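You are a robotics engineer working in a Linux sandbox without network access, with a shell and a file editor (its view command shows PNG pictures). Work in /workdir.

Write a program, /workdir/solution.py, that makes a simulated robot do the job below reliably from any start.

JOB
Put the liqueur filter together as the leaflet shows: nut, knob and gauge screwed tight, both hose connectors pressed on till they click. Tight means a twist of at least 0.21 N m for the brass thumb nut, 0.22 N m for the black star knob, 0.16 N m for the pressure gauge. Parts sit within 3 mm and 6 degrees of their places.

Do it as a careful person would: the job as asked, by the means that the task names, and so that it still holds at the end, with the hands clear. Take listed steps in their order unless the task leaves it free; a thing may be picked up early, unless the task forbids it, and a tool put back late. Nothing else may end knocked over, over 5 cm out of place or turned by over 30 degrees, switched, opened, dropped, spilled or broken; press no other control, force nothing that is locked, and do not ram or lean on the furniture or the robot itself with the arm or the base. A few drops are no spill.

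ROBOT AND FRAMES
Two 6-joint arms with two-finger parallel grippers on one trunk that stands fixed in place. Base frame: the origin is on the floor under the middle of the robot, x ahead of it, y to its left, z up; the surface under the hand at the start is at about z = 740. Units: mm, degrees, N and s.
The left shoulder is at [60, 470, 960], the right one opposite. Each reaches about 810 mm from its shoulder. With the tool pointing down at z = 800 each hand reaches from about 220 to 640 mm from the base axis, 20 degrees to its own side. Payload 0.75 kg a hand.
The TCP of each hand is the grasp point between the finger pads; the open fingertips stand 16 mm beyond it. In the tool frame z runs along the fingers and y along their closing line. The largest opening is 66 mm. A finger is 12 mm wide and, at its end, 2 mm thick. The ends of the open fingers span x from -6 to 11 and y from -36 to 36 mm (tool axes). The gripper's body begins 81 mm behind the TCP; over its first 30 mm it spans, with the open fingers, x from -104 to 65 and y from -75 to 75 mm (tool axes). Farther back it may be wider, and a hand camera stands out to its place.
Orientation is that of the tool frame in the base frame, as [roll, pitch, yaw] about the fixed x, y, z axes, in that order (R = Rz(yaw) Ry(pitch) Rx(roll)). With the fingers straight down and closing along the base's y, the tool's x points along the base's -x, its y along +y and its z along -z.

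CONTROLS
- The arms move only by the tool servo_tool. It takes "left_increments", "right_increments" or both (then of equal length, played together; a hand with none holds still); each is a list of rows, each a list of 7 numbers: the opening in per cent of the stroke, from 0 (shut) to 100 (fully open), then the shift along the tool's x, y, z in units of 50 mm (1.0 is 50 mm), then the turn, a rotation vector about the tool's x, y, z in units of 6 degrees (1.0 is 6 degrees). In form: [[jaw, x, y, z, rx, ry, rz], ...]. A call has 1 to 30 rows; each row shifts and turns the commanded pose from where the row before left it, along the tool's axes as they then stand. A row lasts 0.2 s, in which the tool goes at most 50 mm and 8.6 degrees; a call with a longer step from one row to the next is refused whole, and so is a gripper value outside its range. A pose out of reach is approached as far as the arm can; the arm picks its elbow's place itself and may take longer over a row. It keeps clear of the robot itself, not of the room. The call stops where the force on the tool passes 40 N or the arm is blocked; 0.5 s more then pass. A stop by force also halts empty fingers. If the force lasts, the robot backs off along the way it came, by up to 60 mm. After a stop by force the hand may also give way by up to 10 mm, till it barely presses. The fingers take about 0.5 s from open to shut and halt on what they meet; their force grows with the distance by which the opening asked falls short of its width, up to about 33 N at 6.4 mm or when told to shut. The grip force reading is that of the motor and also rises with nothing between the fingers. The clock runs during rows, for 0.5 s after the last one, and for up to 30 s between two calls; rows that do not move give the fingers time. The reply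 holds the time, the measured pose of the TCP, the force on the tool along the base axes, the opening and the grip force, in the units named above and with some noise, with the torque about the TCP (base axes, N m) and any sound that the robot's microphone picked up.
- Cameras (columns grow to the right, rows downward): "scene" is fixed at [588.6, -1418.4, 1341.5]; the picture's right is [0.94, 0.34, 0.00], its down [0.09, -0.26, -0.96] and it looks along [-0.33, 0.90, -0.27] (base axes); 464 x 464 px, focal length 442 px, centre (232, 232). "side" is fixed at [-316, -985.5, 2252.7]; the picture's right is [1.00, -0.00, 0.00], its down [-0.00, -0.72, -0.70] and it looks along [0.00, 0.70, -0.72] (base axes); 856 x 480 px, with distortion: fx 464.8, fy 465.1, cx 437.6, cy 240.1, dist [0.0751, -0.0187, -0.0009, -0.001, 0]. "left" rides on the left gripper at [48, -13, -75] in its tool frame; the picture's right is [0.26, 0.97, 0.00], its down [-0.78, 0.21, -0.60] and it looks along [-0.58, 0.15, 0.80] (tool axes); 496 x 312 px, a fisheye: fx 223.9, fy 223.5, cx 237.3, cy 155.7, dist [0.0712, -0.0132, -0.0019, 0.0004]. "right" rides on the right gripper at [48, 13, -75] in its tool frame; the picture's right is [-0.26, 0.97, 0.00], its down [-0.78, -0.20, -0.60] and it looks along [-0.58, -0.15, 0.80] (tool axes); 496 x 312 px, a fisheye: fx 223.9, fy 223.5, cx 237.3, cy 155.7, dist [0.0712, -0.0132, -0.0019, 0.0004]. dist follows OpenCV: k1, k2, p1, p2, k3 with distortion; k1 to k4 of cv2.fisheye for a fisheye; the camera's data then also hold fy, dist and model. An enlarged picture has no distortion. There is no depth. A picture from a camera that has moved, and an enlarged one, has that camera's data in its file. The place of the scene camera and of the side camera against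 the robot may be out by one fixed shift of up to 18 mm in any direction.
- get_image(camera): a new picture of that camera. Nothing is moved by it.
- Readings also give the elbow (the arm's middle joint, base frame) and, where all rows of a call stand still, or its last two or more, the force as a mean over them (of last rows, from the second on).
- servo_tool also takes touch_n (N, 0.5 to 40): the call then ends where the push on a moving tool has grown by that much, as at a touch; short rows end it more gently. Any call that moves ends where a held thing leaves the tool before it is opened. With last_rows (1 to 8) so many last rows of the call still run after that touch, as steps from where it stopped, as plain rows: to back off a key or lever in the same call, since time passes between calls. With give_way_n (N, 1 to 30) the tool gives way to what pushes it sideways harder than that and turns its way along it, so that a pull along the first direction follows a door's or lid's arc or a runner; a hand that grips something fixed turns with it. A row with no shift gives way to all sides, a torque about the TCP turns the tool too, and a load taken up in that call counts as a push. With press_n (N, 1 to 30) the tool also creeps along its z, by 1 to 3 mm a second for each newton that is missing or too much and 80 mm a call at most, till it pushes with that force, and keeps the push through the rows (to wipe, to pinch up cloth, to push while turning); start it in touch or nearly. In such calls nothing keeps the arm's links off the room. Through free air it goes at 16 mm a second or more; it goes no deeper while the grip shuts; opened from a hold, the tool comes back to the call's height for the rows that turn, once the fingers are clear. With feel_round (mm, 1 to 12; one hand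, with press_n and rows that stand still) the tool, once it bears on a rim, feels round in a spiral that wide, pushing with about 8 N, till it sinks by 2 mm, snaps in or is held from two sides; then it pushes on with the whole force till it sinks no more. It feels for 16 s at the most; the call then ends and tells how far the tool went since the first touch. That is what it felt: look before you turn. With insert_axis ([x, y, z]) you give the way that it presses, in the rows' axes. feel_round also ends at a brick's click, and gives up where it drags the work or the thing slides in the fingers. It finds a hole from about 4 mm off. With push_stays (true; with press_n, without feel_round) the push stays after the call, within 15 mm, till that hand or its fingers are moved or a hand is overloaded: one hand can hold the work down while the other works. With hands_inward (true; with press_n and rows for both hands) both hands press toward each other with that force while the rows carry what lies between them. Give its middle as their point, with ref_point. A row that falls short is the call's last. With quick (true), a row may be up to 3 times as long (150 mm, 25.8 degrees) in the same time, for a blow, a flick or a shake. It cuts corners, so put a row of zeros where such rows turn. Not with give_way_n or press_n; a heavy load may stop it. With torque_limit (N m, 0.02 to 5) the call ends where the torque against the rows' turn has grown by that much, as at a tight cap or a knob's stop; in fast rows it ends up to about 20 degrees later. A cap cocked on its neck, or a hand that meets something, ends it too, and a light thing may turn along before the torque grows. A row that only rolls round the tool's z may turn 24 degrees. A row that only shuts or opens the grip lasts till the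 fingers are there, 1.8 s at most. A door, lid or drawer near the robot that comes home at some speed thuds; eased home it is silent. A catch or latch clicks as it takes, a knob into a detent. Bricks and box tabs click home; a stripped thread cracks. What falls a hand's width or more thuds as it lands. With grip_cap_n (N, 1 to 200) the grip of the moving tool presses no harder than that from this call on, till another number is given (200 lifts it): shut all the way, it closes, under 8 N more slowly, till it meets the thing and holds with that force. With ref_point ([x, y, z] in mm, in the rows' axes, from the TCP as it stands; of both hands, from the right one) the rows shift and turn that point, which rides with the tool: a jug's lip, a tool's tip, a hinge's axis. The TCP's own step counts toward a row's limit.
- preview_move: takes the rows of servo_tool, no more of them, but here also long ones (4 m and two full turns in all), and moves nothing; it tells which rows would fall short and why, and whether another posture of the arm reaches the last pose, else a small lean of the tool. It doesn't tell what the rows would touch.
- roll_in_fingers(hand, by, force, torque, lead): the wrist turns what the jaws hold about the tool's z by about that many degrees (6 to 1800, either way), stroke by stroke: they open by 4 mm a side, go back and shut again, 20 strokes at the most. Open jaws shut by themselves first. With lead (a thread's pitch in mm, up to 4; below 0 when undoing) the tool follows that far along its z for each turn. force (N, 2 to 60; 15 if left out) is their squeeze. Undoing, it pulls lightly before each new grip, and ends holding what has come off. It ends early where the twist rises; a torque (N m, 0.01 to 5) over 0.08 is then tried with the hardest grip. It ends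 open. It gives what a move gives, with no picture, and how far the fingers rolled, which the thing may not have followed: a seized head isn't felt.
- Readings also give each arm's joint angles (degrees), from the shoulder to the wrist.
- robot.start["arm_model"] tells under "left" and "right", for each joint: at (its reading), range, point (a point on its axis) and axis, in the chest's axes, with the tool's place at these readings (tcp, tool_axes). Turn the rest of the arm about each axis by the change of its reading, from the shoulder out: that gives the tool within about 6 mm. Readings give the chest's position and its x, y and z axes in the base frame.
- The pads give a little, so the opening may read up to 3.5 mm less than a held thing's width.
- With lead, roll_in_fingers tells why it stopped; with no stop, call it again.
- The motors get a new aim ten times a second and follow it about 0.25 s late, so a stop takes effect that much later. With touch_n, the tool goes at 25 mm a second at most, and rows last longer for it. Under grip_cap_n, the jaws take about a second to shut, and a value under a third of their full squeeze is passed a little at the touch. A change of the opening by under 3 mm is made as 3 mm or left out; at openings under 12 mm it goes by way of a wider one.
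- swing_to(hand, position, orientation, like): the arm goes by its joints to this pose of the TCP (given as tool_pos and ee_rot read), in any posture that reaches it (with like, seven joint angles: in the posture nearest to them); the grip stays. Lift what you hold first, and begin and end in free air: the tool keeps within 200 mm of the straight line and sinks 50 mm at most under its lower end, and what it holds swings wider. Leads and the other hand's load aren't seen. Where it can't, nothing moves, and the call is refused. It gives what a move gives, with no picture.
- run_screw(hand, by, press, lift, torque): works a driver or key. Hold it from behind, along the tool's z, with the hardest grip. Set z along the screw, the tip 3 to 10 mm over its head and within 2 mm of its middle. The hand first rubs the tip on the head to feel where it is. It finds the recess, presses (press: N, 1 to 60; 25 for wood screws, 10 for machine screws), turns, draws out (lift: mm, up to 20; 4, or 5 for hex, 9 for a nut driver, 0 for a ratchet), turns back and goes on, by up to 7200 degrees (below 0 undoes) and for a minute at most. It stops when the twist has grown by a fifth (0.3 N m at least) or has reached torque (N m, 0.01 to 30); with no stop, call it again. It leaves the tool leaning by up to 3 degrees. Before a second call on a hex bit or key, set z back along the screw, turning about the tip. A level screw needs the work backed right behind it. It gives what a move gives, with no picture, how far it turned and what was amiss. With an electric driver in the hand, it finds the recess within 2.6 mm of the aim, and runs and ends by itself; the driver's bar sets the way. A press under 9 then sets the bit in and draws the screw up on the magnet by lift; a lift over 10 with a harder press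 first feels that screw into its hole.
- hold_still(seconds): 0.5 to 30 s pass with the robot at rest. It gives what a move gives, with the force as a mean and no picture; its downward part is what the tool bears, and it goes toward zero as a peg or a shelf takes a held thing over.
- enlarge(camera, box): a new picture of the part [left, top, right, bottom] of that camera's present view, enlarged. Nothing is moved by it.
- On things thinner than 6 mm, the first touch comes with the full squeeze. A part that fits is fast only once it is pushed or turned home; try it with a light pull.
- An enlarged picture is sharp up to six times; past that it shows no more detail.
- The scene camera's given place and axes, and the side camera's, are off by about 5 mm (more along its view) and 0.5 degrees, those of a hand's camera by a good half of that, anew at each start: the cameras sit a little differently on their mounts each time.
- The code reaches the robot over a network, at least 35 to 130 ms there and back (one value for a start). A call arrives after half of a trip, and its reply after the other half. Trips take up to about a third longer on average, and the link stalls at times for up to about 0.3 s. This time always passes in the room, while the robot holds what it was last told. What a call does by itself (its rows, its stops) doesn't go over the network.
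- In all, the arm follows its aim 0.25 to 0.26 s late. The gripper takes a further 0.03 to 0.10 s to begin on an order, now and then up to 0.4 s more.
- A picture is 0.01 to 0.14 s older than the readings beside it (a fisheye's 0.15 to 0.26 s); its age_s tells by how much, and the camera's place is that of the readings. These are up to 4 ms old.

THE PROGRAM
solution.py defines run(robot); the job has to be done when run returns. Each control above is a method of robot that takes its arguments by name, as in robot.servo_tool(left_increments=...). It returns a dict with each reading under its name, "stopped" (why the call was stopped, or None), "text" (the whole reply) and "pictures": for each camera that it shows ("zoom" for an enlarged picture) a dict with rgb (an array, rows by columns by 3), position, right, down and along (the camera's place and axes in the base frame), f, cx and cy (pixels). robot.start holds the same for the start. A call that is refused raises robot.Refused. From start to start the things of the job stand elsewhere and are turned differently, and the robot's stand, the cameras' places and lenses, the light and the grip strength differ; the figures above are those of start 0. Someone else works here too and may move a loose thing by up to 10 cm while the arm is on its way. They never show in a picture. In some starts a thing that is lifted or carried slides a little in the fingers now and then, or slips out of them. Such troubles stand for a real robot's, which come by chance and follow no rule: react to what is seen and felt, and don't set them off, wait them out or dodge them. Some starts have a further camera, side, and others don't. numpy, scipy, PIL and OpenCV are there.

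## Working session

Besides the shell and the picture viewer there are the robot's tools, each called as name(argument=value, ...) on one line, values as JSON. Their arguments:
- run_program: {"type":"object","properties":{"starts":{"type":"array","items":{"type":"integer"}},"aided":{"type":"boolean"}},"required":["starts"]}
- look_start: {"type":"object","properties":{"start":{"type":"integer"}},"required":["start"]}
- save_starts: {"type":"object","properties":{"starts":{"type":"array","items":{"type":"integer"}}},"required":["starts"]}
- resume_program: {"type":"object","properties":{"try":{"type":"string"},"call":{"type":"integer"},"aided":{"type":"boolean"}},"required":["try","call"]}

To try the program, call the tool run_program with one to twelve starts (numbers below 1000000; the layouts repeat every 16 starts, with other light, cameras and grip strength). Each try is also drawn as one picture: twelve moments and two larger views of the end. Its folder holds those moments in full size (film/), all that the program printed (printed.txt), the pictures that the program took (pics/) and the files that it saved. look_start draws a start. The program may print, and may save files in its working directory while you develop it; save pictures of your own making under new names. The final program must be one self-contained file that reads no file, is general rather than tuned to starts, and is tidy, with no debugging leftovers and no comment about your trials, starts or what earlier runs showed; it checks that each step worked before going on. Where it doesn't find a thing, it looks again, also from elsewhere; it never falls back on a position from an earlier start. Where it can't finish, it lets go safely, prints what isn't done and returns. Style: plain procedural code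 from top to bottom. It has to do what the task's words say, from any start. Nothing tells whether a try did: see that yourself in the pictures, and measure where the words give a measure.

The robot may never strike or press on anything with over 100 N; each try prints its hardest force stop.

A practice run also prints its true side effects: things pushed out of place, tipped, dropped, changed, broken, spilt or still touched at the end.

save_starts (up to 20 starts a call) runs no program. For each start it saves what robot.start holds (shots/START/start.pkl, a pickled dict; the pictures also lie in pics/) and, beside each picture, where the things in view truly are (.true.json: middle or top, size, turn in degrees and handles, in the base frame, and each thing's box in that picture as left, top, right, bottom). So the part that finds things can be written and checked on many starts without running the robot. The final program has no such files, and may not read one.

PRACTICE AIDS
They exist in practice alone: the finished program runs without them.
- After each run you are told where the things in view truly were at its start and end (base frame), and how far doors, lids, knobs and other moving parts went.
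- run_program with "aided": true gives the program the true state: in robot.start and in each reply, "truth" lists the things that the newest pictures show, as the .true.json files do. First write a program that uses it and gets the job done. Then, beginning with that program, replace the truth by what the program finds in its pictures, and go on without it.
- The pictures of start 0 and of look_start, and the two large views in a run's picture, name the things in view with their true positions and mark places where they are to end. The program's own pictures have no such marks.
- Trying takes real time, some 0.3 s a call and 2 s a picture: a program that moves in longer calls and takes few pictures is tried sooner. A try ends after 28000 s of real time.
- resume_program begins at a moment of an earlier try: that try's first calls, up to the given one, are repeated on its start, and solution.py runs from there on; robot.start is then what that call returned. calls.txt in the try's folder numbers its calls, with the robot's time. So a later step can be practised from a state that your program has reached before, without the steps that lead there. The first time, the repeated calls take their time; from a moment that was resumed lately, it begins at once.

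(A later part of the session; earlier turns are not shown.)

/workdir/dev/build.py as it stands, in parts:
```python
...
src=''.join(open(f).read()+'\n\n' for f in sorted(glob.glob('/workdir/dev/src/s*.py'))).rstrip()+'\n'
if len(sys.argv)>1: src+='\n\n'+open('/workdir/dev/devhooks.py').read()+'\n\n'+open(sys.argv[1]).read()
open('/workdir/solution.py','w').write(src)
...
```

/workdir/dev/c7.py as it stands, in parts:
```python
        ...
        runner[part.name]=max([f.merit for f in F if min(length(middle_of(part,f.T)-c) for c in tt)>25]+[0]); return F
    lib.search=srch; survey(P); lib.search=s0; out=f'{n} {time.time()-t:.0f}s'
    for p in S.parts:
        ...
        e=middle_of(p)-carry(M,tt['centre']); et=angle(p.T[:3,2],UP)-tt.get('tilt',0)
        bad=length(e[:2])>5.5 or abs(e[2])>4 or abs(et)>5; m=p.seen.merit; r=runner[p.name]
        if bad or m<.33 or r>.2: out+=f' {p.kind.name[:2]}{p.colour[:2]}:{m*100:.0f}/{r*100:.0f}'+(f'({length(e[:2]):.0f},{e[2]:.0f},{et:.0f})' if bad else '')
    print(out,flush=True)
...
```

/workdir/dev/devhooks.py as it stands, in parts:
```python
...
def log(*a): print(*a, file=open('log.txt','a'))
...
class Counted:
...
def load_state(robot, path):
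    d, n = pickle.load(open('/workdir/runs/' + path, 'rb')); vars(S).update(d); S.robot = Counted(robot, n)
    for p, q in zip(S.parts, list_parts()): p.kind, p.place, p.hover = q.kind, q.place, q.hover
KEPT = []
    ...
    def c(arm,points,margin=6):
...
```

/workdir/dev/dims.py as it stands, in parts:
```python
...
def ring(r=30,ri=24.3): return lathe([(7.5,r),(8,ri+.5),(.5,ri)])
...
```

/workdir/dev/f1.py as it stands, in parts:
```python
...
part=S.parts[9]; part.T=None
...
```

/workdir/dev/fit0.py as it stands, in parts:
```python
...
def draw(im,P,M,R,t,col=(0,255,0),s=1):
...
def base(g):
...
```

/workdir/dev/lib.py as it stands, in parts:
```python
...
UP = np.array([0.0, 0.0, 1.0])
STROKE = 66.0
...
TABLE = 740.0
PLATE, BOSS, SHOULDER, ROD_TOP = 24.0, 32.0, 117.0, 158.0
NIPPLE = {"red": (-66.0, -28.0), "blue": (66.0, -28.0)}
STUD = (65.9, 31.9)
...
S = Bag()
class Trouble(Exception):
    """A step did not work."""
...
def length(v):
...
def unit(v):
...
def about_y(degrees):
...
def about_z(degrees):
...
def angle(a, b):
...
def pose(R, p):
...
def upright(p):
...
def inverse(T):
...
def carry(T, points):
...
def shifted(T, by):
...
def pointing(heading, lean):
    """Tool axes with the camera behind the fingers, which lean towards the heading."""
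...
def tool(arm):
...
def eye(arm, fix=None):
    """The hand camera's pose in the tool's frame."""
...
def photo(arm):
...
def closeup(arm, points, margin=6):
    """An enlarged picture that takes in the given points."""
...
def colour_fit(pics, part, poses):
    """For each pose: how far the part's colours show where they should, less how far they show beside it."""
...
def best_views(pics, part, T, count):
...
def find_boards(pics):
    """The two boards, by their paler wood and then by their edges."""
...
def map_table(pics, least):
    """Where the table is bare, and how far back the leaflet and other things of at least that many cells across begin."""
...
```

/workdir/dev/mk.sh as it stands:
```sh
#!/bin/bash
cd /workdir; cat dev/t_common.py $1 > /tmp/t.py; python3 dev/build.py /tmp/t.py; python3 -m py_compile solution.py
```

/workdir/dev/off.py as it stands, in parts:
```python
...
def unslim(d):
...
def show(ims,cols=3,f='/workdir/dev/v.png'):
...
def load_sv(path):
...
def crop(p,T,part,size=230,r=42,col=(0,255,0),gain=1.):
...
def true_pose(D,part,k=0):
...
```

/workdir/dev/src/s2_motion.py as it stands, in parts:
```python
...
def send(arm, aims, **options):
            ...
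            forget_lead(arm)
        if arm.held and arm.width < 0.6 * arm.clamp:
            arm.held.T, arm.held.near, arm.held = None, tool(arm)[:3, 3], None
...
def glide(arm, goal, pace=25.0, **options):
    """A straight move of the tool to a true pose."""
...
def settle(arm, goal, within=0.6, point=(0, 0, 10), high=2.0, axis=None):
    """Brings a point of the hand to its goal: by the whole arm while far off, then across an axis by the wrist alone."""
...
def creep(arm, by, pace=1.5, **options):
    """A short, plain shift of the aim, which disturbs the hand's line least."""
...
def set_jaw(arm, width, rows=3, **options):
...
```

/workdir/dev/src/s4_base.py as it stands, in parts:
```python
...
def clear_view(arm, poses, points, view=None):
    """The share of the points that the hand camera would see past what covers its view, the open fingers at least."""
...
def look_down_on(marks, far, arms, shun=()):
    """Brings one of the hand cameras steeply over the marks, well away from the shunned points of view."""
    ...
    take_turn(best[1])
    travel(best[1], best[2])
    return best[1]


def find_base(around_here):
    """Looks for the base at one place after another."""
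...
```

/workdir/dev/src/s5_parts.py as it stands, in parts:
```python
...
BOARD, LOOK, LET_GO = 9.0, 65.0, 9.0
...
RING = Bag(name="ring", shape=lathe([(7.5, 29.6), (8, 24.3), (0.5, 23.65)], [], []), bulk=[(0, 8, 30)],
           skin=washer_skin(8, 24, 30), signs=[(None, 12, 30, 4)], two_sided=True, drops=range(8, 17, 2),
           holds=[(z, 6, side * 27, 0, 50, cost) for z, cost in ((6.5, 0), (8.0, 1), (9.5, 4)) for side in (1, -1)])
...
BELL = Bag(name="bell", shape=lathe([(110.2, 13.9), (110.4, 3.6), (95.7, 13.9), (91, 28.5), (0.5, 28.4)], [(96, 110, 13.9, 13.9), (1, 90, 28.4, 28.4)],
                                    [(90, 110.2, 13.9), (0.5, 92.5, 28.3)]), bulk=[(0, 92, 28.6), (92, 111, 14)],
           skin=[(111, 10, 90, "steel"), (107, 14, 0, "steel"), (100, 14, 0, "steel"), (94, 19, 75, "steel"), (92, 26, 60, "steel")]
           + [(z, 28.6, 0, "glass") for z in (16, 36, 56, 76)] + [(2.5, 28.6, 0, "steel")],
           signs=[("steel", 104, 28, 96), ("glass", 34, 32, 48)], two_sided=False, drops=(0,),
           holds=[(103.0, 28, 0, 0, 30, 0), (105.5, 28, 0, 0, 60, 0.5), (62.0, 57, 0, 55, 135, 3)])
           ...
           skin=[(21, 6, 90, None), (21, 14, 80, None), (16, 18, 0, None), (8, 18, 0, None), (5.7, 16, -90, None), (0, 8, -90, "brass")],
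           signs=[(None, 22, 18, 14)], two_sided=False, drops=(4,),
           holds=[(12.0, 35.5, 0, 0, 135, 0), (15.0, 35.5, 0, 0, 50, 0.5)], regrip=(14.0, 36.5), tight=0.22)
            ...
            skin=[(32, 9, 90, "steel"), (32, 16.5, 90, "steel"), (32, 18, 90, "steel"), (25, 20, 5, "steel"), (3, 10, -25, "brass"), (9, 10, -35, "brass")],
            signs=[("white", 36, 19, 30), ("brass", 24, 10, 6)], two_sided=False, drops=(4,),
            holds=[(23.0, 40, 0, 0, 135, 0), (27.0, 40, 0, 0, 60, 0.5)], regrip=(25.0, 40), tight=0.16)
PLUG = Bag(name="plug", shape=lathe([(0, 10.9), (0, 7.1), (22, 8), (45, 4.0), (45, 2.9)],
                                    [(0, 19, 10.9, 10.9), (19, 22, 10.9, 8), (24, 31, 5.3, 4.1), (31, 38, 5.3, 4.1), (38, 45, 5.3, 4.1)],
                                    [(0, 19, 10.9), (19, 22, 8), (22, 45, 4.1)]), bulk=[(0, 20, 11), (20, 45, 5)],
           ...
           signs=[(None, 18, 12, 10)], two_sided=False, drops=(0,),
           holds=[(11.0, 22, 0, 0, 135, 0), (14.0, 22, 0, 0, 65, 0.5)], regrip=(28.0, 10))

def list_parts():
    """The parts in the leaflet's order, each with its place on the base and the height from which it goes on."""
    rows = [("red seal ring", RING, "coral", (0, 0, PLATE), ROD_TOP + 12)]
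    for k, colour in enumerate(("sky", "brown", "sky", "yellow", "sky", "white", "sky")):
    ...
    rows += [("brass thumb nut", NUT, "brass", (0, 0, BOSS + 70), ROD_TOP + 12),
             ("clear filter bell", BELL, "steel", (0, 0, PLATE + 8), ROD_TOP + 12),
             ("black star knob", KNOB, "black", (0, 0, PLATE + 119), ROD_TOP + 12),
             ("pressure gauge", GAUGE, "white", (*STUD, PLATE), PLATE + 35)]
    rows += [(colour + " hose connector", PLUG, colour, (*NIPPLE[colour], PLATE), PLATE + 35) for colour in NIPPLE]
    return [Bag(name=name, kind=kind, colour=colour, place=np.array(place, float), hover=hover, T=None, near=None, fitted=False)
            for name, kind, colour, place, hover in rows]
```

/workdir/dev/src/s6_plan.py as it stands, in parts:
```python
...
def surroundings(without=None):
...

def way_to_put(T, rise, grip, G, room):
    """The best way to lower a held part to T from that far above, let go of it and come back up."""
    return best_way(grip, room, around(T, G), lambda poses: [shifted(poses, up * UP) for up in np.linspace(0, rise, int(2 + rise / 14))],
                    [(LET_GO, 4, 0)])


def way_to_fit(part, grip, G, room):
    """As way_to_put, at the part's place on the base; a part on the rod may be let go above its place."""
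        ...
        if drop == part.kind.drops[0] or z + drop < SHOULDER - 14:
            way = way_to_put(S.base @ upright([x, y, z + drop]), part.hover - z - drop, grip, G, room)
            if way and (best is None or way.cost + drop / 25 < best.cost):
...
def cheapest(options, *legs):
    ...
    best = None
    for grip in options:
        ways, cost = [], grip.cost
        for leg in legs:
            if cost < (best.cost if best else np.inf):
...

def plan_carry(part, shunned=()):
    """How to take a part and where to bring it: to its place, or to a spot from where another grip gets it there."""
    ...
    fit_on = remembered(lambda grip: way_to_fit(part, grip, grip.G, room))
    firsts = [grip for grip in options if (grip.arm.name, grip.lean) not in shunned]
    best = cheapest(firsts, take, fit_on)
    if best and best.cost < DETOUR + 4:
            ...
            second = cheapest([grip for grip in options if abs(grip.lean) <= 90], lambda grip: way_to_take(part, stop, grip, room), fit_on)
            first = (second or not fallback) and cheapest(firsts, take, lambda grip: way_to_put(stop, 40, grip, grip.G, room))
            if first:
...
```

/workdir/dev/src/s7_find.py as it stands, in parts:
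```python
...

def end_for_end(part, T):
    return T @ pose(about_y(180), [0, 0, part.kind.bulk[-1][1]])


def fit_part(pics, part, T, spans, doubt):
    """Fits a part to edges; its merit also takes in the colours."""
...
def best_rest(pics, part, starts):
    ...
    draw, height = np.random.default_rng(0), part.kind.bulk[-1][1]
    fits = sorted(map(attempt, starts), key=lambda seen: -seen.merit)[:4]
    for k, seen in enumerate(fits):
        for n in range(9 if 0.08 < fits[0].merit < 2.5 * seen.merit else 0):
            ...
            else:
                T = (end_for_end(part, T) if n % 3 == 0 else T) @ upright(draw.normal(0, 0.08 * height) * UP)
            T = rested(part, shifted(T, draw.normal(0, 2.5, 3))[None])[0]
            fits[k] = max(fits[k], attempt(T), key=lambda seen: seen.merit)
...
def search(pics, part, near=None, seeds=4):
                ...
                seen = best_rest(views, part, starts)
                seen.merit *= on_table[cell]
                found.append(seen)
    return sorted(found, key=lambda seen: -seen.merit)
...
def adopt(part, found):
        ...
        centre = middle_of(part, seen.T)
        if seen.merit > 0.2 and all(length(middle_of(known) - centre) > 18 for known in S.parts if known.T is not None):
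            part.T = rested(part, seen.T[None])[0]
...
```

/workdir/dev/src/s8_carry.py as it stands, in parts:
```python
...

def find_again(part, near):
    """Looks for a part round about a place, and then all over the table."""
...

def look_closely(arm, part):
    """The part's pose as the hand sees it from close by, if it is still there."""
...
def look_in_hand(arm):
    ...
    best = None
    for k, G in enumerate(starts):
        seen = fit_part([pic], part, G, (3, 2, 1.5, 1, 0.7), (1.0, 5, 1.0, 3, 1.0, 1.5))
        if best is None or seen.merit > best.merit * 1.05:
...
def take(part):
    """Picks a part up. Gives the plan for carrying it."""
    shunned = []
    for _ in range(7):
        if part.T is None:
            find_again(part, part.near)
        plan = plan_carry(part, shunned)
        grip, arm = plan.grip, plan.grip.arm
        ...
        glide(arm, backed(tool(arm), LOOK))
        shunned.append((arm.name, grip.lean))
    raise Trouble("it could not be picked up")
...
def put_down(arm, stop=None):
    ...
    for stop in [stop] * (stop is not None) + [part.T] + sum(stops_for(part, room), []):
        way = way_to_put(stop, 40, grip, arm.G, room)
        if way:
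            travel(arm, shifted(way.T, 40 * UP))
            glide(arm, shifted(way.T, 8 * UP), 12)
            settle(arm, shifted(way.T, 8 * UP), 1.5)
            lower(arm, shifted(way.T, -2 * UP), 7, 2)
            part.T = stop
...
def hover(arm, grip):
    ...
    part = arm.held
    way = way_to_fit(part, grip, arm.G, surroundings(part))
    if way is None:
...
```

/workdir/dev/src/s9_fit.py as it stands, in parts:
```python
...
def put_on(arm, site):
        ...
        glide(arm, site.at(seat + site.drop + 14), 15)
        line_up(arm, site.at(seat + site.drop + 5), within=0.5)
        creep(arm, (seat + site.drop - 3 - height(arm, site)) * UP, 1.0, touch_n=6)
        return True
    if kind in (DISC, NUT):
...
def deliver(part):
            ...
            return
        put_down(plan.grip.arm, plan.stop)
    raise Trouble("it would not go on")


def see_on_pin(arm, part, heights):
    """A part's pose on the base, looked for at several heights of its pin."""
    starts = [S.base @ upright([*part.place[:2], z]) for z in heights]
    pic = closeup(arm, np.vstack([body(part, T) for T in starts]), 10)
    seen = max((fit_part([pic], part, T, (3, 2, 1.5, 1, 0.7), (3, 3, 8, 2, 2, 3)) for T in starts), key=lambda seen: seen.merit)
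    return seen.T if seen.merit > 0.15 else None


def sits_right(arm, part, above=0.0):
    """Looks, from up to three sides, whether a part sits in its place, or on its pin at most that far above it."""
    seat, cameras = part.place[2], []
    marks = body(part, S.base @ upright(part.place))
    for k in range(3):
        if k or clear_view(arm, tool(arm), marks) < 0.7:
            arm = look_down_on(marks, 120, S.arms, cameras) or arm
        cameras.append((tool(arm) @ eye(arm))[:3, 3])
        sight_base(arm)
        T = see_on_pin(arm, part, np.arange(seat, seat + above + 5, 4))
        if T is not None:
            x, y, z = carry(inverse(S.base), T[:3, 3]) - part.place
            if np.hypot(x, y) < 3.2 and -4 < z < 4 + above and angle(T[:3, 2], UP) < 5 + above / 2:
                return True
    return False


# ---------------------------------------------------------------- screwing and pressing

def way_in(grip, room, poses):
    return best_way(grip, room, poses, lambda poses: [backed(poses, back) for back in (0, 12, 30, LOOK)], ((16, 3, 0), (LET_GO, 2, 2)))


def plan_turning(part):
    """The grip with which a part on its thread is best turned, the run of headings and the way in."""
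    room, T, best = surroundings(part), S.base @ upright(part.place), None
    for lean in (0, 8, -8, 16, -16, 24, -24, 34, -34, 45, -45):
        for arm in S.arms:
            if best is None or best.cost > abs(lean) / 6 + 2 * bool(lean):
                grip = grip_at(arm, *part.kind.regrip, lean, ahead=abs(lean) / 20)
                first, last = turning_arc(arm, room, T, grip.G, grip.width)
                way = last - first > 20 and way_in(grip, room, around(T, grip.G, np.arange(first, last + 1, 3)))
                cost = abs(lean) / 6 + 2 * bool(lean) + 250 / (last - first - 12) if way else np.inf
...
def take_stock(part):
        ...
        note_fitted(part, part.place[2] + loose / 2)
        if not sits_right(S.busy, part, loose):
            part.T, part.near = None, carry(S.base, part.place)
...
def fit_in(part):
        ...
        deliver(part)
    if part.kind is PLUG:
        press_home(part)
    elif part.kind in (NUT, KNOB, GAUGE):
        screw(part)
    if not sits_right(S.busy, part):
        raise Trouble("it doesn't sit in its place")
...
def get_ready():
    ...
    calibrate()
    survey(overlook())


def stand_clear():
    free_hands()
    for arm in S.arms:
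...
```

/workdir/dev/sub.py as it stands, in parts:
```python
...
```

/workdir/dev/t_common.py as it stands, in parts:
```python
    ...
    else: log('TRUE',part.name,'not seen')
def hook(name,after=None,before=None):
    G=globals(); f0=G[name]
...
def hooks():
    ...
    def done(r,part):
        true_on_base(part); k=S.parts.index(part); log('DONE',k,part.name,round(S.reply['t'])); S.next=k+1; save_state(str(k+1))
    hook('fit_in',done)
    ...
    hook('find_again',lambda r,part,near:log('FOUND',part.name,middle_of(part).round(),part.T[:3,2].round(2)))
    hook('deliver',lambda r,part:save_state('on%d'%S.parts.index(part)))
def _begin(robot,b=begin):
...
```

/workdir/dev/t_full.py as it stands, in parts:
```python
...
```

View /workdir/dev/v.png

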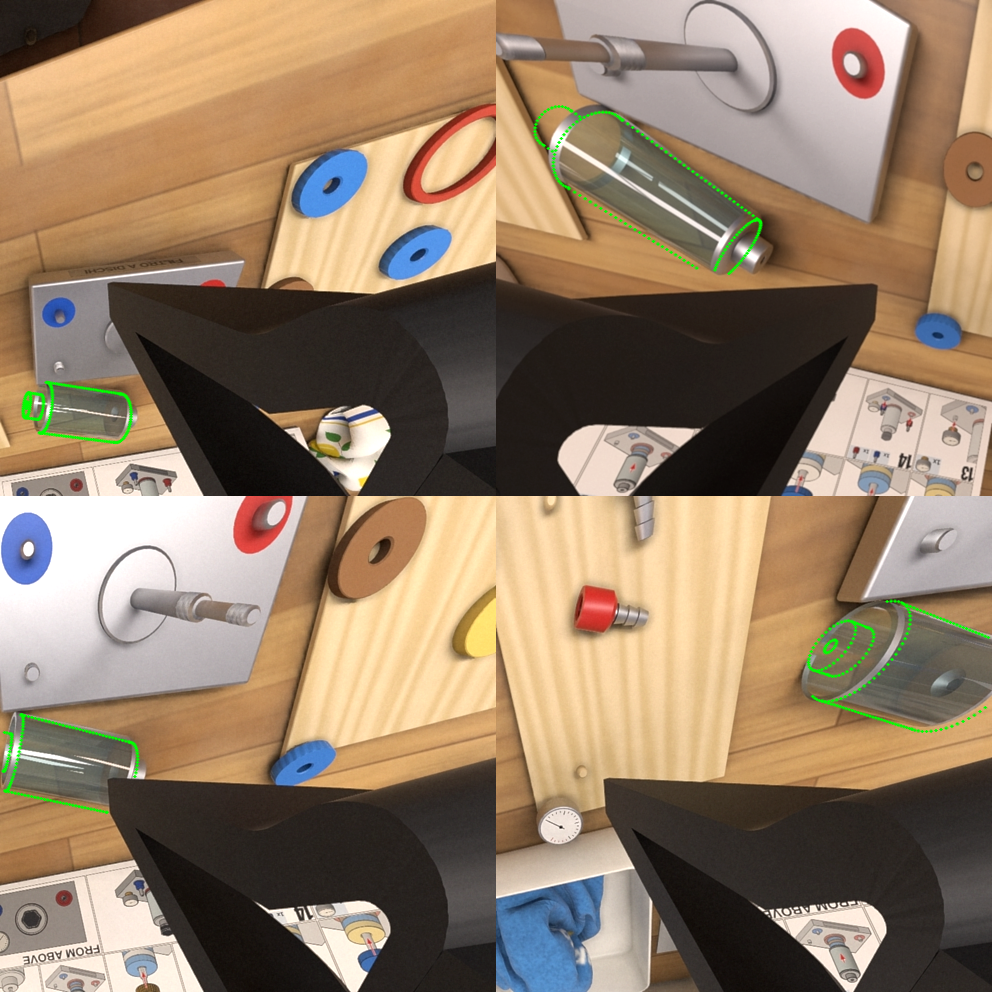

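```bash
cd /workdir/dev; cat > /tmp/ed.py <<'EOF'
import sys; sys.path.insert(0,'/workdir/dev')
from sub import *
sub('src/s7_find.py',
('''def end_for_end(part, T):
    return T @ pose(about_y(180), [0, 0, part.kind.bulk[-1][1]])
''','''def end_for_end(part, T):
    """The part turned over, with its widest section left where it is."""
    z0, z1, _ = max(part.kind.bulk, key=lambda section: section[2])
    return T @ pose(about_y(180), [0, 0, z0 + z1])
'''),
("T = (end_for_end(part, T) if n % 3 == 0 else T) @ upright(draw.normal(0, 0.08 * height) * UP)",
 "T = end_for_end(part, T) if n % 3 == 0 else T @ upright(draw.normal(0, 0.08 * height) * UP)"),
("            T = rested(part, shifted(T, draw.normal(0, 2.5, 3))[None])[0]","            T = rested(part, shifted(T, draw.normal(0, 2.5 if n else 0, 3))[None])[0]"),
)
sub('src/s2_motion.py',("if arm.held and arm.width < 0.6 * arm.clamp:","if arm.held and (arm.width < 0.6 * arm.clamp or \"left the tool\" in str(S.reply[\"stopped\"])):"))
sub('src/s4_base.py',("    travel(best[1], best[2])\n    return best[1]\n","    travel(best[1], best[2])\n    if best[1].jaw < STROKE:\n        set_jaw(best[1], STROKE)\n    return best[1]\n"))
sub('src/s5_parts.py',("near=None, fitted=False)","near=None, fitted=False, shunned=[])"),
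 ('RING, "coral", (0, 0, PLATE)','RING, "coral", (0, 0, PLATE + 2)'),('(0, 0, PLATE + 8)','(0, 0, PLATE + 10)'),('(0, 0, PLATE + 119)','(0, 0, PLATE + 121)'),
 ('(*STUD, PLATE)','(*STUD, PLATE + 2)'),('(*NIPPLE[colour], PLATE)','(*NIPPLE[colour], PLATE + 2)'),
 ("drops=range(8, 17, 2)","drops=range(6, 17, 2)"),
 ('signs=[(None, 22, 18, 14)], two_sided=False, drops=(4,)','signs=[(None, 22, 18, 14)], two_sided=False, drops=(3,)'),
 ('("brass", 24, 10, 6)], two_sided=False, drops=(4,)','("brass", 24, 10, 6)], two_sided=False, drops=(2,)'),
 ("regrip=(25.0, 40)","regrip=(24.0, 40)"),("regrip=(28.0, 10)","regrip=(28.0, 10)"))
sub('src/s6_plan.py',
("def way_to_put(T, rise, grip, G, room):","def way_to_put(T, rise, grip, G, room, least=4.0):"),("[(LET_GO, 4, 0)])","[(LET_GO, least, 0)])"),
("def way_to_fit(part, grip, G, room):","def way_to_fit(part, grip, G, room, least=4.0):"),("part.hover - z - drop, grip, G, room)","part.hover - z - drop, grip, G, room, least)"),
("def plan_carry(part, shunned=()):","def plan_carry(part):"),
("    firsts = [grip for grip in options if (grip.arm.name, grip.lean) not in shunned]\n    best = cheapest(firsts, take, fit_on)",
 "    for grip in options:\n        grip.cost += 3 * part.shunned.count((grip.arm.name, grip.lean))\n    best = cheapest(options, take, fit_on)"),
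("cheapest(firsts, take, lambda","cheapest(options, take, lambda"))
between('src/s8_carry.py',"def find_again(","def look_closely(",'''def look_round(part, near):
    """Looks for a part round about a place, from two sides. Tells whether it is there."""
    marks, pics = np.array([[near[0] + dx, near[1] + dy, TABLE] for dx in (-100, 0, 100) for dy in (-100, 0, 100)]), []
    for _ in range(2):
        arm = look_down_on(marks, 230, S.arms, [pic.T[:3, 3] for pic in pics])
        if arm:
            pics.append(closeup(arm, marks, 25))
    cover_known(pics)
    return bool(pics) and adopt(part, [seen for seen in search(pics, part, near) if seen.merit > 0.26])


def find_again(part, near):
    """Looks for a part where it was last seen, then all over the table, then closely at whatever is most like it."""
    part.T, part.near = None, near
    if near is None or not look_round(part, near):
        pics = overlook()
        cover_known(pics)
        found = search(pics, part, seeds=6)
        if not (adopt(part, found) or any(look_round(part, middle_of(part, seen.T)) for seen in found[:3])):
            raise Trouble("it was not found")


''')
sub('src/s8_carry.py',
("    shunned = []\n",""),("plan_carry(part, shunned)","plan_carry(part)"),("        shunned.append(","        part.shunned.append("),
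("        way = way_to_put(stop, 40, grip, arm.G, room)\n","        way = way_to_put(shifted(stop, 3 * UP), 40, grip, arm.G, room, 1.5)\n"),
("""            glide(arm, shifted(way.T, 8 * UP), 12)
            settle(arm, shifted(way.T, 8 * UP), 1.5)
            lower(arm, shifted(way.T, -2 * UP), 7, 2)""","""            glide(arm, shifted(way.T, 5 * UP), 12)
            settle(arm, shifted(way.T, 5 * UP), 1.5)
            lower(arm, shifted(way.T, -5 * UP), 7, 2)"""),
("way = way_to_fit(part, grip, arm.G, surroundings(part))","way = way_to_fit(part, grip, arm.G, surroundings(part), 1.5)"),
("(3, 2, 1.5, 1, 0.7), (1.0, 5, 1.0, 3, 1.0, 1.5))","(3, 2, 1.5, 1, 0.7), (4, 5, 4, 3, 2, 2) if part.kind is RING else (1, 5, 1, 3, 1, 1.5))"),
("    for k, G in enumerate(starts):\n","    for G in starts:\n"),
)
sub('src/s9_fit.py',
("""        line_up(arm, site.at(seat + site.drop + 5), within=0.5)
        creep(arm, (seat + site.drop - 3 - height(arm, site)) * UP, 1.0, touch_n=6)
""","""        line_up(arm, site.at(seat + site.drop + 4))
        creep(arm, (seat + site.drop - 5 - height(arm, site)) * UP, 1.0, touch_n=7)
"""),
("""        put_down(plan.grip.arm, plan.stop)
""","""        part.shunned += [(plan.grip.arm.name, plan.grip.lean)] * (plan.stop is None)
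        put_down(plan.grip.arm, plan.stop)
"""),
("""    if part.kind is PLUG:
        press_home(part)
""","""    if part.kind is RING:
        seat_ring(part)
    elif part.kind is PLUG:
        press_home(part)
"""),
("    survey(overlook())\n","    survey(overlook())\n    for part in S.parts:\n        if part.T is None and part.kind is BELL:\n            find_again(part, None)\n"),
)
between('src/s9_fit.py',"def see_on_pin(","# ---------------------------------------------------------------- screwing",'''def see_on_pin(arm, part, heights):
    """A part's pose on the base, looked for at several heights of its pin; the ring also hanging on the boss."""
    starts = [S.base @ upright([*part.place[:2], z]) for z in heights]
    if part.kind is RING:
        starts += [starts[0] @ pose(about_z(way), 0) @ pose(about_y(6), [4, 0, 3]) for way in range(0, 360, 45)]
    pic = closeup(arm, np.vstack([body(part, T) for T in starts]), 10)
    seen = max((fit_part([pic], part, T, (3, 2, 1.5, 1, 0.7), (3, 3, 8, 2, 2, 3)) for T in starts), key=lambda seen: seen.merit)
    return seen.T if seen.merit > 0.15 else None


def sightings_of(part, above=0.0):
    """A part's pose against its place, as seen from one side after another."""
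    arm, seat, cameras = S.busy, part.place[2], []
    marks = body(part, S.base @ upright(part.place))
    for k in range(3):
        if k or clear_view(arm, tool(arm), marks, photo(arm)) < 0.7:
            arm = look_down_on(marks, 120, S.arms, cameras) or arm
        cameras.append((tool(arm) @ eye(arm))[:3, 3])
        sight_base(arm)
        T = see_on_pin(arm, part, np.arange(seat, seat + above + 5, 4))
        if T is not None:
            yield inverse(S.base @ upright(part.place)) @ T


def sits_right(part, above=0.0):
    """Looks whether a part sits in its place, or on its pin at most that far above it."""
    return any(length(off[:2, 3]) < 3 and -4 < off[2, 3] < 3.5 + above and angle(off[:3, 2], UP) < 5 + above / 2
               for off in sightings_of(part, above))


def nudge(ring, side):
    """Pushes the ring against the boss from one side, with the shut fingers."""
    room, tips, best = surroundings(ring), np.array([[x, y, 16] for x in (-3.5, 7.5) for y in (-2.5, 2.5)]), None
    corners = pose(pointing(np.repeat(HEADINGS, 7), np.tile([-50, -35, -20, 0, 20, 35, 50], len(HEADINGS))), 0)
    reach = carry(corners, tips)
    middle = reach.mean(1)
    poses = shifted(corners, S.base[:3, 3] - middle + side * (29 - ((reach - middle[:, None]) @ side).min(1))[:, None])
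    poses[:, 2, 3] = S.base[2, 3] + ring.place[2] + 3 - reach[..., 2].min(1)
    best = cheapest([Bag(arm=arm, width=2, cost=0) for arm in S.arms], lambda grip: best_way(
        grip, room, poses, lambda poses: [poses] + [shifted(poses, 13 * side + up * UP) for up in (0, 20, 45)], [(0, 3, 0)]))
    if best is None:
        raise Trouble("no way was found to push it into its seat")
    arm, end = best.grip.arm, best.ways[0].T
    take_turn(arm)
    arm.jaw = 0.0
    travel(arm, shifted(end, 13 * side + 45 * UP))
    glide(arm, shifted(end, 13 * side), 8)
    settle(arm, shifted(end, 13 * side), 1.5, high=1.0, axis=UP)
    glide(arm, end, 2, free=False, touch_n=8)
    glide(arm, shifted(end, 13 * side + 45 * UP), 12)


def seat_ring(ring):
    """Pushes the ring over while it hangs on the boss."""
    for _ in range(4):
        off = next(sightings_of(ring), None)
        if off is None:
            break
        low_side = off[:3, 3] + 25 * off[:3, 2]
        if length(low_side[:2]) < 2.4 and off[2, 3] < 2.5:
            return
        nudge(ring, S.base[:3, :3] @ unit(low_side * [1, 1, 0]))
    raise Trouble("it doesn't go into its seat")


''')
sub('src/s9_fit.py',("sits_right(S.busy, part, loose)","sits_right(part, loose)"),("sits_right(S.busy, part)","sits_right(part)"),
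("room, tips, best = surroundings(ring), np.array([[x, y, 16] for x in (-3.5, 7.5) for y in (-2.5, 2.5)]), None","room, tips = surroundings(ring), np.array([[x, y, 16] for x in (-3.5, 7.5) for y in (-2.5, 2.5)])"))
sub('t_common.py',("k=S.parts.index(part)","k=idx(part)"),("S.parts.index(part)","idx(part)"),("def hook(","def idx(part): return [p is part for p in S.parts].index(True)\ndef hook("),
("    hook('deliver',","    hook('nudge',lambda r,ring,side:(log('NUDGE',S.base[:3,:3].T@side),true_on_base(ring)))\n    hook('deliver',"))
sub('devhooks.py',("p.kind, p.place, p.hover = q.kind, q.place, q.hover","p.kind, p.place, p.hover, p.shunned = q.kind, q.place, q.hover, []"))
EOF
python3 /tmp/ed.py; ./mk.sh dev/t_full.py; python3 f1.py 026_start36 | head -3; sed -i 's/m=p.seen.merit; r=runner/m=MER.get(id(p),0); r=runner/; s/^    lib.search=srch;/    MER={}; a0=lib.adopt\n    def ad(part,found):\n        r=a0(part,found)\n        if r: MER[id(part)]=max(f.merit for f in found if length(middle_of(part,f.T)-middle_of(part))<6)\n        return r\n    lib.adopt=ad; lib.search=srch;/; s/lib.search=s0; out/lib.search=s0; lib.adopt=a0; out/' c7.py; time python3 c7.py
```

```text
[543. -83. 768.] [ 0.45  0.89 -0.01] 0.37 0.53 0.53 549
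[540. -79. 768.] [0.28 0.96 0.01] 0.17 0.28 0.36 582
[ 628. -308.  779.] [-0.7  -0.71 -0.06] 0.12 0.19 0.4 551
16 12s rico:35/0(4,-4,-9) diwh:44/22 gawh:54/30
17 13s gawh:24/24(300,0,-5)
18 15s diwh:40/24 disk:32/0(2,-1,-6) gawh:53/21
19 12s
20 13s diwh:58/27 gawh:55/25
21 13s diwh:48/28
23 13s diwh:60/21
24 13s diwh:56/21 gawh:42/25(1,1,8)
25 14s gawh:58/25 plre:31/0
26 13s diwh:65/33 gawh:58/28
28 15s diwh:51/24 gawh:54/24
30 12s best:29/16 gawh:54/21
31 15s knbl:46/9(6,1,0) gawh:47/25(6,0,0)
real	2m57.407s
user	2m57.202s
sys	0m0.383s
```

```bash
cd /workdir/dev; cat > f2.py <<'EOF'
from off import *
n=sys.argv[1]; k=int(sys.argv[2])
D=load_sv(f'sv/{n}.pkl'); P=[unslim(d) for d in D['survey']]
find_boards(P); map_table(P,17); cover_known(P)
part=S.parts[k]; T0,tilt=true_pose(D,part); print(middle_of(part,T0),tilt)
F=search(P,part,seeds=5); ims=[]
for f in F: print(middle_of(part,f.T).round(),f.T[:3,2].round(2),round(f.merit,2),round(f.score,2),round(f.colour,2),f.count)
for T in [f.T for f in F[:3]]+[T0]:
    V=best_views(P,part,T,3)
    ims+=[crop(p,T,part,300) for p in V]+[np.zeros((300,300,3),np.uint8)]*(3-len(V))
show(ims,6)
EOF
python3 f2.py 17 11
```

```text
[ 412.98 -264.69  760.  ] 92
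[ 696. -167.  760.] [-0.97  0.23  0.05] 0.24 0.27 0.76 202
[ 677. -113.  757.] [-0.18  0.09  0.98] 0.22 0.26 0.72 256
[532. 280. 761.] [-0.9  -0.44  0.05] 0.21 0.27 0.62 414
[ 712. -324.  761.] [-0.99  0.16 -0.05] 0.2 0.27 0.6 340
[ 579. -367.  768.] [0.48 0.05 0.87] 0.17 0.3 0.49 322
[ 412. -262.  759.] [-0.12  0.53  0.84] 0.14 0.29 0.38 278
[ 334. -351.  767.] [ 0.  0. -1.] 0.11 0.19 0.33 379
[706. 146. 757.] [-0.18  0.13  0.98] 0.08 0.35 0.74 143
[515. 120. 766.] [-0. -0. -1.] 0.08 0.18 0.2 381
[524. 120. 766.] [ 0. -0. -1.] 0.06 0.12 0.2 381
```

View /workdir/dev/v.png

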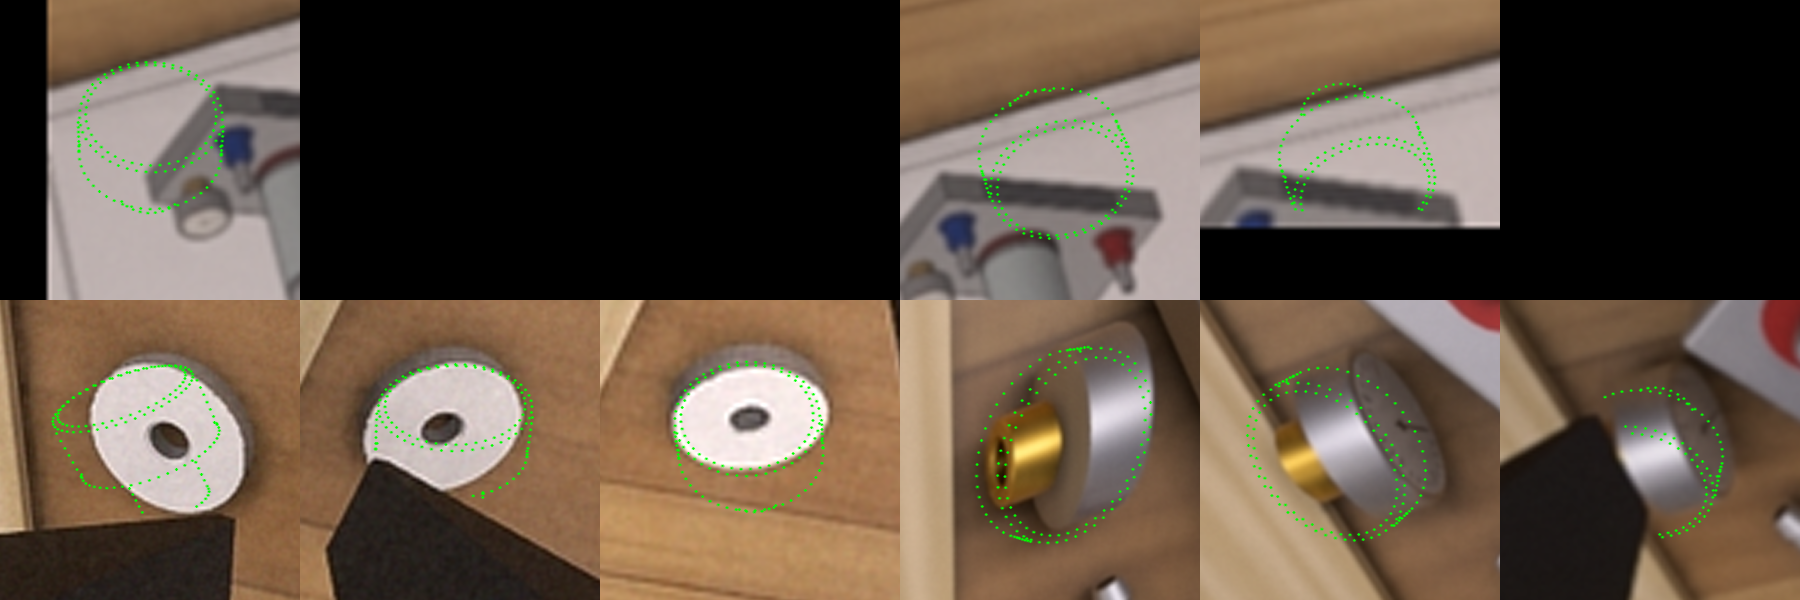

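```bash
cd /workdir/dev; cat > f3.py <<'EOF'
from off import *
n=sys.argv[1]; k=int(sys.argv[2])
D=load_sv(f'sv/{n}.pkl'); P=[unslim(d) for d in D['survey']]
find_boards(P); map_table(P,17); cover_known(P)
part=S.parts[k]; T0,tilt=true_pose(D,part); c=middle_of(part,T0)
p0=lib.poses_at
def pa(pics,part,seed,anchor):
    r=p0(pics,part,seed,anchor)
    if length(seed[:2]-c[:2])<40:
        print('seed',seed,anchor,len(pics))
        for T,s in zip(r,colour_fit(pics,part,r)):
            f=fit_part(pics,part,T,(4,3,2,1.5),(4,4,8,5,5,2)); print('  ',middle_of(part,T).round(),T[:3,2].round(2),round(s,2),'->',middle_of(part,f.T).round(),f.T[:3,2].round(2),round(f.score,2),round(f.colour,2))
    return r
lib.poses_at=pa
search(P,part,seeds=5)
V=best_views(P,part,T0,3)
for way in range(0,360,20):
    T=rested(part,(pose(about_z(way)@about_y(90),c)@upright(-16*UP))[None]); f=fit_part(V,part,T[0],(4,3,2,1.5),(4,4,8,5,5,2))
    print(way,colour_fit(V,part,T).round(2),round(f.score,2),round(f.colour,2),round(f.merit,2),f.T[:3,2].round(2))
EOF
python3 f3.py 17 11
```

```text
seed [ 414. -272.  740.] 6 2
   [ 416. -259.  756.] [0. 0. 1.] 0.31 -> [ 416. -259.  755.] [-0.03 -0.03  1.  ] 0.17 0.3
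   [ 413. -263.  758.] [0.04 0.17 0.98] 0.32 -> [ 414. -262.  757.] [0.03 0.16 0.99] 0.21 0.3
   [ 413. -262.  759.] [-0.01  0.57  0.82] 0.42 -> [ 413. -262.  759.] [-0.04  0.56  0.83] 0.26 0.4
   [ 414. -263.  757.] [0.02 0.14 0.99] 0.31 -> [ 414. -262.  756.] [0.02 0.08 1.  ] 0.22 0.31
   [ 411. -271.  761.] [-0.11  0.99 -0.07] 0.44 -> [ 412. -271.  762.] [-0.16  0.99 -0.07] 0.14 0.42
   [ 410. -270.  760.] [-0.13  0.99  0.03] 0.44 -> [ 411. -269.  761.] [-0.13  0.99  0.03] 0.13 0.43
   [ 416. -279.  765.] [ 0.  0. -1.] 0.36 -> [ 416. -279.  766.] [-0.02 -0.01 -1.  ] 0.12 0.35
0 [0.11] 0.21 0.1 0.07 [ 1.   -0.02  0.04]
20 [0.24] 0.15 0.22 0.07 [ 0.93  0.36 -0.  ]
40 [0.27] 0.15 0.27 0.08 [0.78 0.62 0.05]
60 [0.34] 0.16 0.34 0.09 [0.51 0.86 0.01]
80 [0.41] 0.43 0.31 0.24 [ 0.01  1.   -0.02]
100 [0.36] 0.45 0.33 0.26 [-0.09  1.   -0.02]
120 [0.34] 0.18 0.34 0.11 [-0.46  0.89  0.01]
140 [0.26] 0.16 0.25 0.08 [-0.79  0.61 -0.01]
160 [0.22] 0.2 0.22 0.09 [-0.94  0.33  0.04]
180 [0.15] 0.18 0.16 0.07 [-1.    0.04 -0.02]
200 [0.1] 0.14 0.1 0.04 [-0.93 -0.36 -0.02]
220 [0.02] 0.13 0.02 0.02 [-0.78 -0.63 -0.03]
240 [0.] 0.12 0.0 0.0 [-0.5  -0.87 -0.02]
260 [0.] 0.13 0.0 0.0 [-0.2  -0.98 -0.04]
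280 [0.] 0.15 0.0 0.0 [ 0.14 -0.99 -0.04]
300 [0.] 0.13 0.0 0.0 [ 0.51 -0.86 -0.02]
320 [0.] 0.13 0.0 0.01 [ 0.76 -0.65 -0.04]
340 [0.06] 0.13 0.05 0.03 [ 0.95 -0.31 -0.02]
```

```bash
cd /workdir/dev; cat > /tmp/ed.py <<'EOF'
import sys; sys.path.insert(0,'/workdir/dev')
from sub import *
sub('src/s7_find.py',
("    fits = sorted(map(attempt, starts), key=lambda seen: -seen.merit)[:4]\n",
 "    fits = [max((attempt(T @ upright(along * UP)) for along in ((0, -5, 5) if abs(T[2, 2]) < 0.5 else (0,))), key=lambda seen: seen.merit)\n            for T in starts]\n    fits = sorted(fits, key=lambda seen: -seen.merit)[:4]\n"),
("seen.merit *= on_table[cell]\n","seen.merit *= on_table[cell] * min(1, seen.score / 0.42) ** 2\n"),
("if seen.merit > 0.2 and all(","if seen.merit > 0.18 and all("))
sub('src/s8_carry.py',("""    return bool(pics) and adopt(part, [seen for seen in search(pics, part, near) if seen.merit > 0.26])""","""    return bool(pics) and adopt(part, search(pics, part, near))"""))
EOF
python3 /tmp/ed.py; ./mk.sh dev/t_full.py; sed -i 's/or r>.2:/or r>.14:/' c7.py; (python3 c7.py 16 17 18 19 20 21 & python3 c7.py 23 24 25 26 28 30 31; wait) | sort
```

```text
16 14s rico:33/0(4,-4,-9) best:44/18 gawh:54/21
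17 15s
18 17s disk:32/0(2,-1,-6)
19 12s plbl:45/18
20 14s diwh:58/16
21 16s diwh:48/25
23 14s
24 16s diwh:56/16 best:42/17 gawh:42/11(1,1,8)
25 15s plre:31/0
26 14s diwh:65/29
28 16s diwh:51/15 gawh:54/17
30 14s best:29/15
31 18s knbl:46/4(6,1,0) gawh:47/19(6,0,0)
```

run_program(starts=[32,33,36,39], aided=true)

```text
start 32: the program ran to its end; ended at 611 s after 441 calls; force stops 0; side effects: none; picture: runs/027_start32/film.png
truly, at the start (base frame, mm): filter base middle [442.0, 110.0, 819.0], turned -10.0 degrees; red seal ring middle [324.0, 448.0, 748.0], turned 87.0 degrees; blue spacer disc middle [445.0, 523.0, 745.0], turned 116.0 degrees; brown filter pad middle [481.0, 295.0, 754.0], turned -131.0 degrees; blue spacer disc middle [608.0, 257.0, 752.0], turned -98.0 degrees; yellow filter pad middle [560.0, 365.0, 754.0], turned -90.0 degrees; blue spacer disc middle [502.0, 365.0, 754.0], turned -94.0 degrees; white filter pad middle [432.0, 449.0, 754.0], turned -176.0 degrees; blue spacer disc middle [404.0, 347.0, 754.0], turned 118.0 degrees; clear filter bell middle [553.0, -46.0, 804.0], turned 84.0 degrees; brass thumb nut middle [345.0, -177.0, 752.0], turned -72.0 degrees; black star knob middle [415.0, -275.0, 750.0], turned -96.0 degrees; pressure gauge middle [462.0, -86.0, 765.0], turned -40.0 degrees; red hose connector middle [415.0, -155.0, 760.0], turned 19.0 degrees; blue hose connector middle [558.0, -124.0, 760.0], turned -167.0 degrees; fittings board middle [478.0, -125.0, 749.0], turned -90.0 degrees
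truly, at the end (base frame, mm): filter base middle [442.0, 110.0, 819.0], turned -10.0 degrees; red seal ring middle [443.0, 110.0, 770.0], turned -2.0 degrees; blue spacer disc middle [442.0, 109.0, 777.0], turned 92.0 degrees; brown filter pad middle [443.0, 110.0, 787.0], turned -88.0 degrees; blue spacer disc middle [443.0, 110.0, 797.0], turned -101.0 degrees; yellow filter pad middle [442.0, 110.0, 807.0], turned -88.0 degrees; blue spacer disc middle [442.0, 110.0, 816.0], turned -35.0 degrees; white filter pad middle [443.0, 110.0, 826.0], turned 95.0 degrees; blue spacer disc middle [443.0, 109.0, 836.0], turned 150.0 degrees; clear filter bell middle [553.0, -46.0, 804.0], turned 84.0 degrees; brass thumb nut middle [442.0, 110.0, 854.0], turned 160.0 degrees; black star knob middle [415.0, -275.0, 750.0], turned -96.0 degrees; pressure gauge middle [462.0, -86.0, 765.0], turned -40.0 degrees; red hose connector middle [416.0, -155.0, 760.0], turned -13.0 degrees; blue hose connector middle [557.0, -123.0, 760.0], turned 114.0 degrees; disc board middle [478.0, 365.0, 744.0], turned -90.0 degrees
Not done: brass thumb nut, clear filter bell, black star knob, pressure gauge, red hose connector, blue hose connector (no way was found to turn it).

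start 33: the program ran to its end; ended at 646 s after 453 calls; force stops 0; side effects: none; picture: runs/027_start33/film.png
truly, at the start (base frame, mm): filter base middle [426.0, -145.0, 819.0], turned 33.0 degrees; red seal ring middle [396.0, 115.0, 753.0], turned -90.0 degrees; blue spacer disc middle [519.0, 185.0, 754.0], turned 167.0 degrees; brown filter pad middle [478.0, 35.0, 754.0], turned -90.0 degrees; blue spacer disc middle [547.0, 10.0, 754.0], turned -62.0 degrees; yellow filter pad middle [538.0, 118.0, 754.0], turned -2.0 degrees; blue spacer disc middle [478.0, 115.0, 754.0], turned -90.0 degrees; white filter pad middle [539.0, 280.0, 745.0], turned -28.0 degrees; blue spacer disc middle [379.0, 0.0, 754.0], turned -57.0 degrees; clear filter bell middle [529.0, -371.0, 804.0], turned -44.0 degrees; brass thumb nut middle [342.0, -356.0, 752.0], turned -83.0 degrees; black star knob middle [429.0, -508.0, 750.0], turned 62.0 degrees; pressure gauge middle [413.0, -265.0, 760.0], turned -179.0 degrees; red hose connector middle [424.0, -388.0, 760.0], turned -38.0 degrees; blue hose connector middle [474.0, -235.0, 751.0], turned -66.0 degrees; fittings board middle [478.0, -375.0, 749.0], turned -90.0 degrees
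truly, at the end (base frame, mm): filter base middle [426.0, -145.0, 819.0], turned 33.0 degrees; red seal ring middle [425.0, -144.0, 770.0], turned 16.0 degrees; blue spacer disc middle [426.0, -144.0, 816.0], turned -137.0 degrees; brown filter pad middle [426.0, -144.0, 787.0], turned -109.0 degrees; blue spacer disc middle [426.0, -144.0, 777.0], turned -113.0 degrees; yellow filter pad middle [426.0, -144.0, 807.0], turned 50.0 degrees; blue spacer disc middle [426.0, -144.0, 797.0], turned 172.0 degrees; white filter pad middle [426.0, -144.0, 826.0], turned -21.0 degrees; blue spacer disc middle [425.0, -144.0, 836.0], turned -138.0 degrees; clear filter bell middle [529.0, -371.0, 804.0], turned -44.0 degrees; brass thumb nut middle [426.0, -145.0, 854.0], turned 157.0 degrees; black star knob middle [429.0, -508.0, 750.0], turned 62.0 degrees; pressure gauge middle [413.0, -265.0, 760.0], turned -179.0 degrees; red hose connector middle [424.0, -388.0, 760.0], turned -38.0 degrees; blue hose connector middle [474.0, -235.0, 751.0], turned -66.0 degrees; fittings board middle [478.0, -375.0, 749.0], turned -90.0 degrees
Not done: brass thumb nut, clear filter bell, black star knob, pressure gauge, red hose connector, blue hose connector (no way was found to turn it).

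start 36: the program ran to its end; ended at 632 s after 439 calls; force stops 0; side effects: none; picture: runs/027_start36/film.png
truly, at the start (base frame, mm): filter base middle [451.0, -35.0, 819.0], turned -100.0 degrees; red seal ring middle [380.0, 208.0, 753.0], turned -91.0 degrees; blue spacer disc middle [525.0, 344.0, 751.0], turned -57.0 degrees; brown filter pad middle [470.0, 112.0, 754.0], turned 151.0 degrees; blue spacer disc middle [608.0, 109.0, 752.0], turned 132.0 degrees; yellow filter pad middle [531.0, 211.0, 754.0], turned -92.0 degrees; blue spacer disc middle [453.0, 211.0, 754.0], turned -15.0 degrees; white filter pad middle [424.0, 391.0, 745.0], turned 72.0 degrees; blue spacer disc middle [372.0, 119.0, 754.0], turned -155.0 degrees; clear filter bell middle [545.0, -86.0, 768.0], turned -27.0 degrees; brass thumb nut middle [369.0, -218.0, 755.0], turned 179.0 degrees; black star knob middle [402.0, -370.0, 755.0], turned 62.0 degrees; pressure gauge middle [592.0, -343.0, 765.0], turned 2.0 degrees; red hose connector middle [455.0, -285.0, 760.0], turned -23.0 degrees; blue hose connector middle [403.0, -266.0, 760.0], turned 94.0 degrees; fittings board middle [478.0, -275.0, 749.0], turned -90.0 degrees
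truly, at the end (base frame, mm): filter base middle [451.0, -35.0, 819.0], turned -100.0 degrees; red seal ring middle [451.0, -35.0, 770.0], turned -36.0 degrees; blue spacer disc middle [451.0, -36.0, 797.0], turned 159.0 degrees; brown filter pad middle [451.0, -36.0, 787.0], turned 110.0 degrees; blue spacer disc middle [451.0, -36.0, 816.0], turned 145.0 degrees; yellow filter pad middle [450.0, -35.0, 807.0], turned -76.0 degrees; blue spacer disc middle [451.0, -35.0, 777.0], turned -59.0 degrees; white filter pad middle [451.0, -34.0, 826.0], turned 128.0 degrees; blue spacer disc middle [451.0, -34.0, 836.0], turned -115.0 degrees; clear filter bell middle [545.0, -86.0, 768.0], turned -27.0 degrees; brass thumb nut middle [451.0, -35.0, 854.0], turned -77.0 degrees; black star knob middle [402.0, -370.0, 755.0], turned 62.0 degrees; pressure gauge middle [592.0, -343.0, 765.0], turned 2.0 degrees; red hose connector middle [455.0, -285.0, 760.0], turned -23.0 degrees; blue hose connector middle [403.0, -266.0, 760.0], turned 94.0 degrees; fittings board middle [478.0, -275.0, 749.0], turned -90.0 degrees
Not done: brass thumb nut, clear filter bell, black star knob, pressure gauge, red hose connector, blue hose connector (no way was found to turn it).

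start 39: the program ran to its end; ended at 639 s after 444 calls; force stops 0; side effects: none; picture: runs/027_start39/film.png
truly, at the start (base frame, mm): filter base middle [374.0, 16.0, 819.0], turned 63.0 degrees; red seal ring middle [368.0, 318.0, 753.0], turned 92.0 degrees; blue spacer disc middle [450.0, 445.0, 745.0], turned 85.0 degrees; brown filter pad middle [492.0, 241.0, 754.0], turned -63.0 degrees; blue spacer disc middle [575.0, 137.0, 752.0], turned -38.0 degrees; yellow filter pad middle [562.0, 291.0, 754.0], turned -75.0 degrees; blue spacer disc middle [343.0, 415.0, 745.0], turned -116.0 degrees; white filter pad middle [566.0, 374.0, 754.0], turned -107.0 degrees; blue spacer disc middle [401.0, 226.0, 754.0], turned -73.0 degrees; clear filter bell middle [575.0, -187.0, 804.0], turned -84.0 degrees; brass thumb nut middle [348.0, -299.0, 753.0], turned 105.0 degrees; black star knob middle [451.0, -354.0, 750.0], turned 154.0 degrees; pressure gauge middle [490.0, -259.0, 765.0], turned 110.0 degrees; red hose connector middle [386.0, -159.0, 760.0], turned -66.0 degrees; blue hose connector middle [432.0, -134.0, 753.0], turned -178.0 degrees; disc board middle [478.0, 265.0, 744.0], turned -90.0 degrees
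truly, at the end (base frame, mm): filter base middle [374.0, 16.0, 819.0], turned 63.0 degrees; red seal ring middle [374.0, 16.0, 770.0], turned 89.0 degrees; blue spacer disc middle [374.0, 16.0, 777.0], turned 22.0 degrees; brown filter pad middle [374.0, 17.0, 787.0], turned -171.0 degrees; blue spacer disc middle [374.0, 16.0, 836.0], turned 9.0 degrees; yellow filter pad middle [374.0, 16.0, 807.0], turned -92.0 degrees; blue spacer disc middle [374.0, 16.0, 816.0], turned -64.0 degrees; white filter pad middle [374.0, 17.0, 826.0], turned 86.0 degrees; blue spacer disc middle [373.0, 16.0, 797.0], turned -17.0 degrees; clear filter bell middle [575.0, -187.0, 804.0], turned -84.0 degrees; brass thumb nut middle [374.0, 16.0, 854.0], turned -11.0 degrees; black star knob middle [451.0, -354.0, 750.0], turned 154.0 degrees; pressure gauge middle [490.0, -259.0, 765.0], turned 110.0 degrees; red hose connector middle [386.0, -159.0, 760.0], turned -66.0 degrees; blue hose connector middle [432.0, -134.0, 753.0], turned -178.0 degrees; disc board middle [478.0, 265.0, 744.0], turned -90.0 degrees
Not done: brass thumb nut, clear filter bell, black star knob, pressure gauge, red hose connector, blue hose connector (no way was found to turn it).
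```

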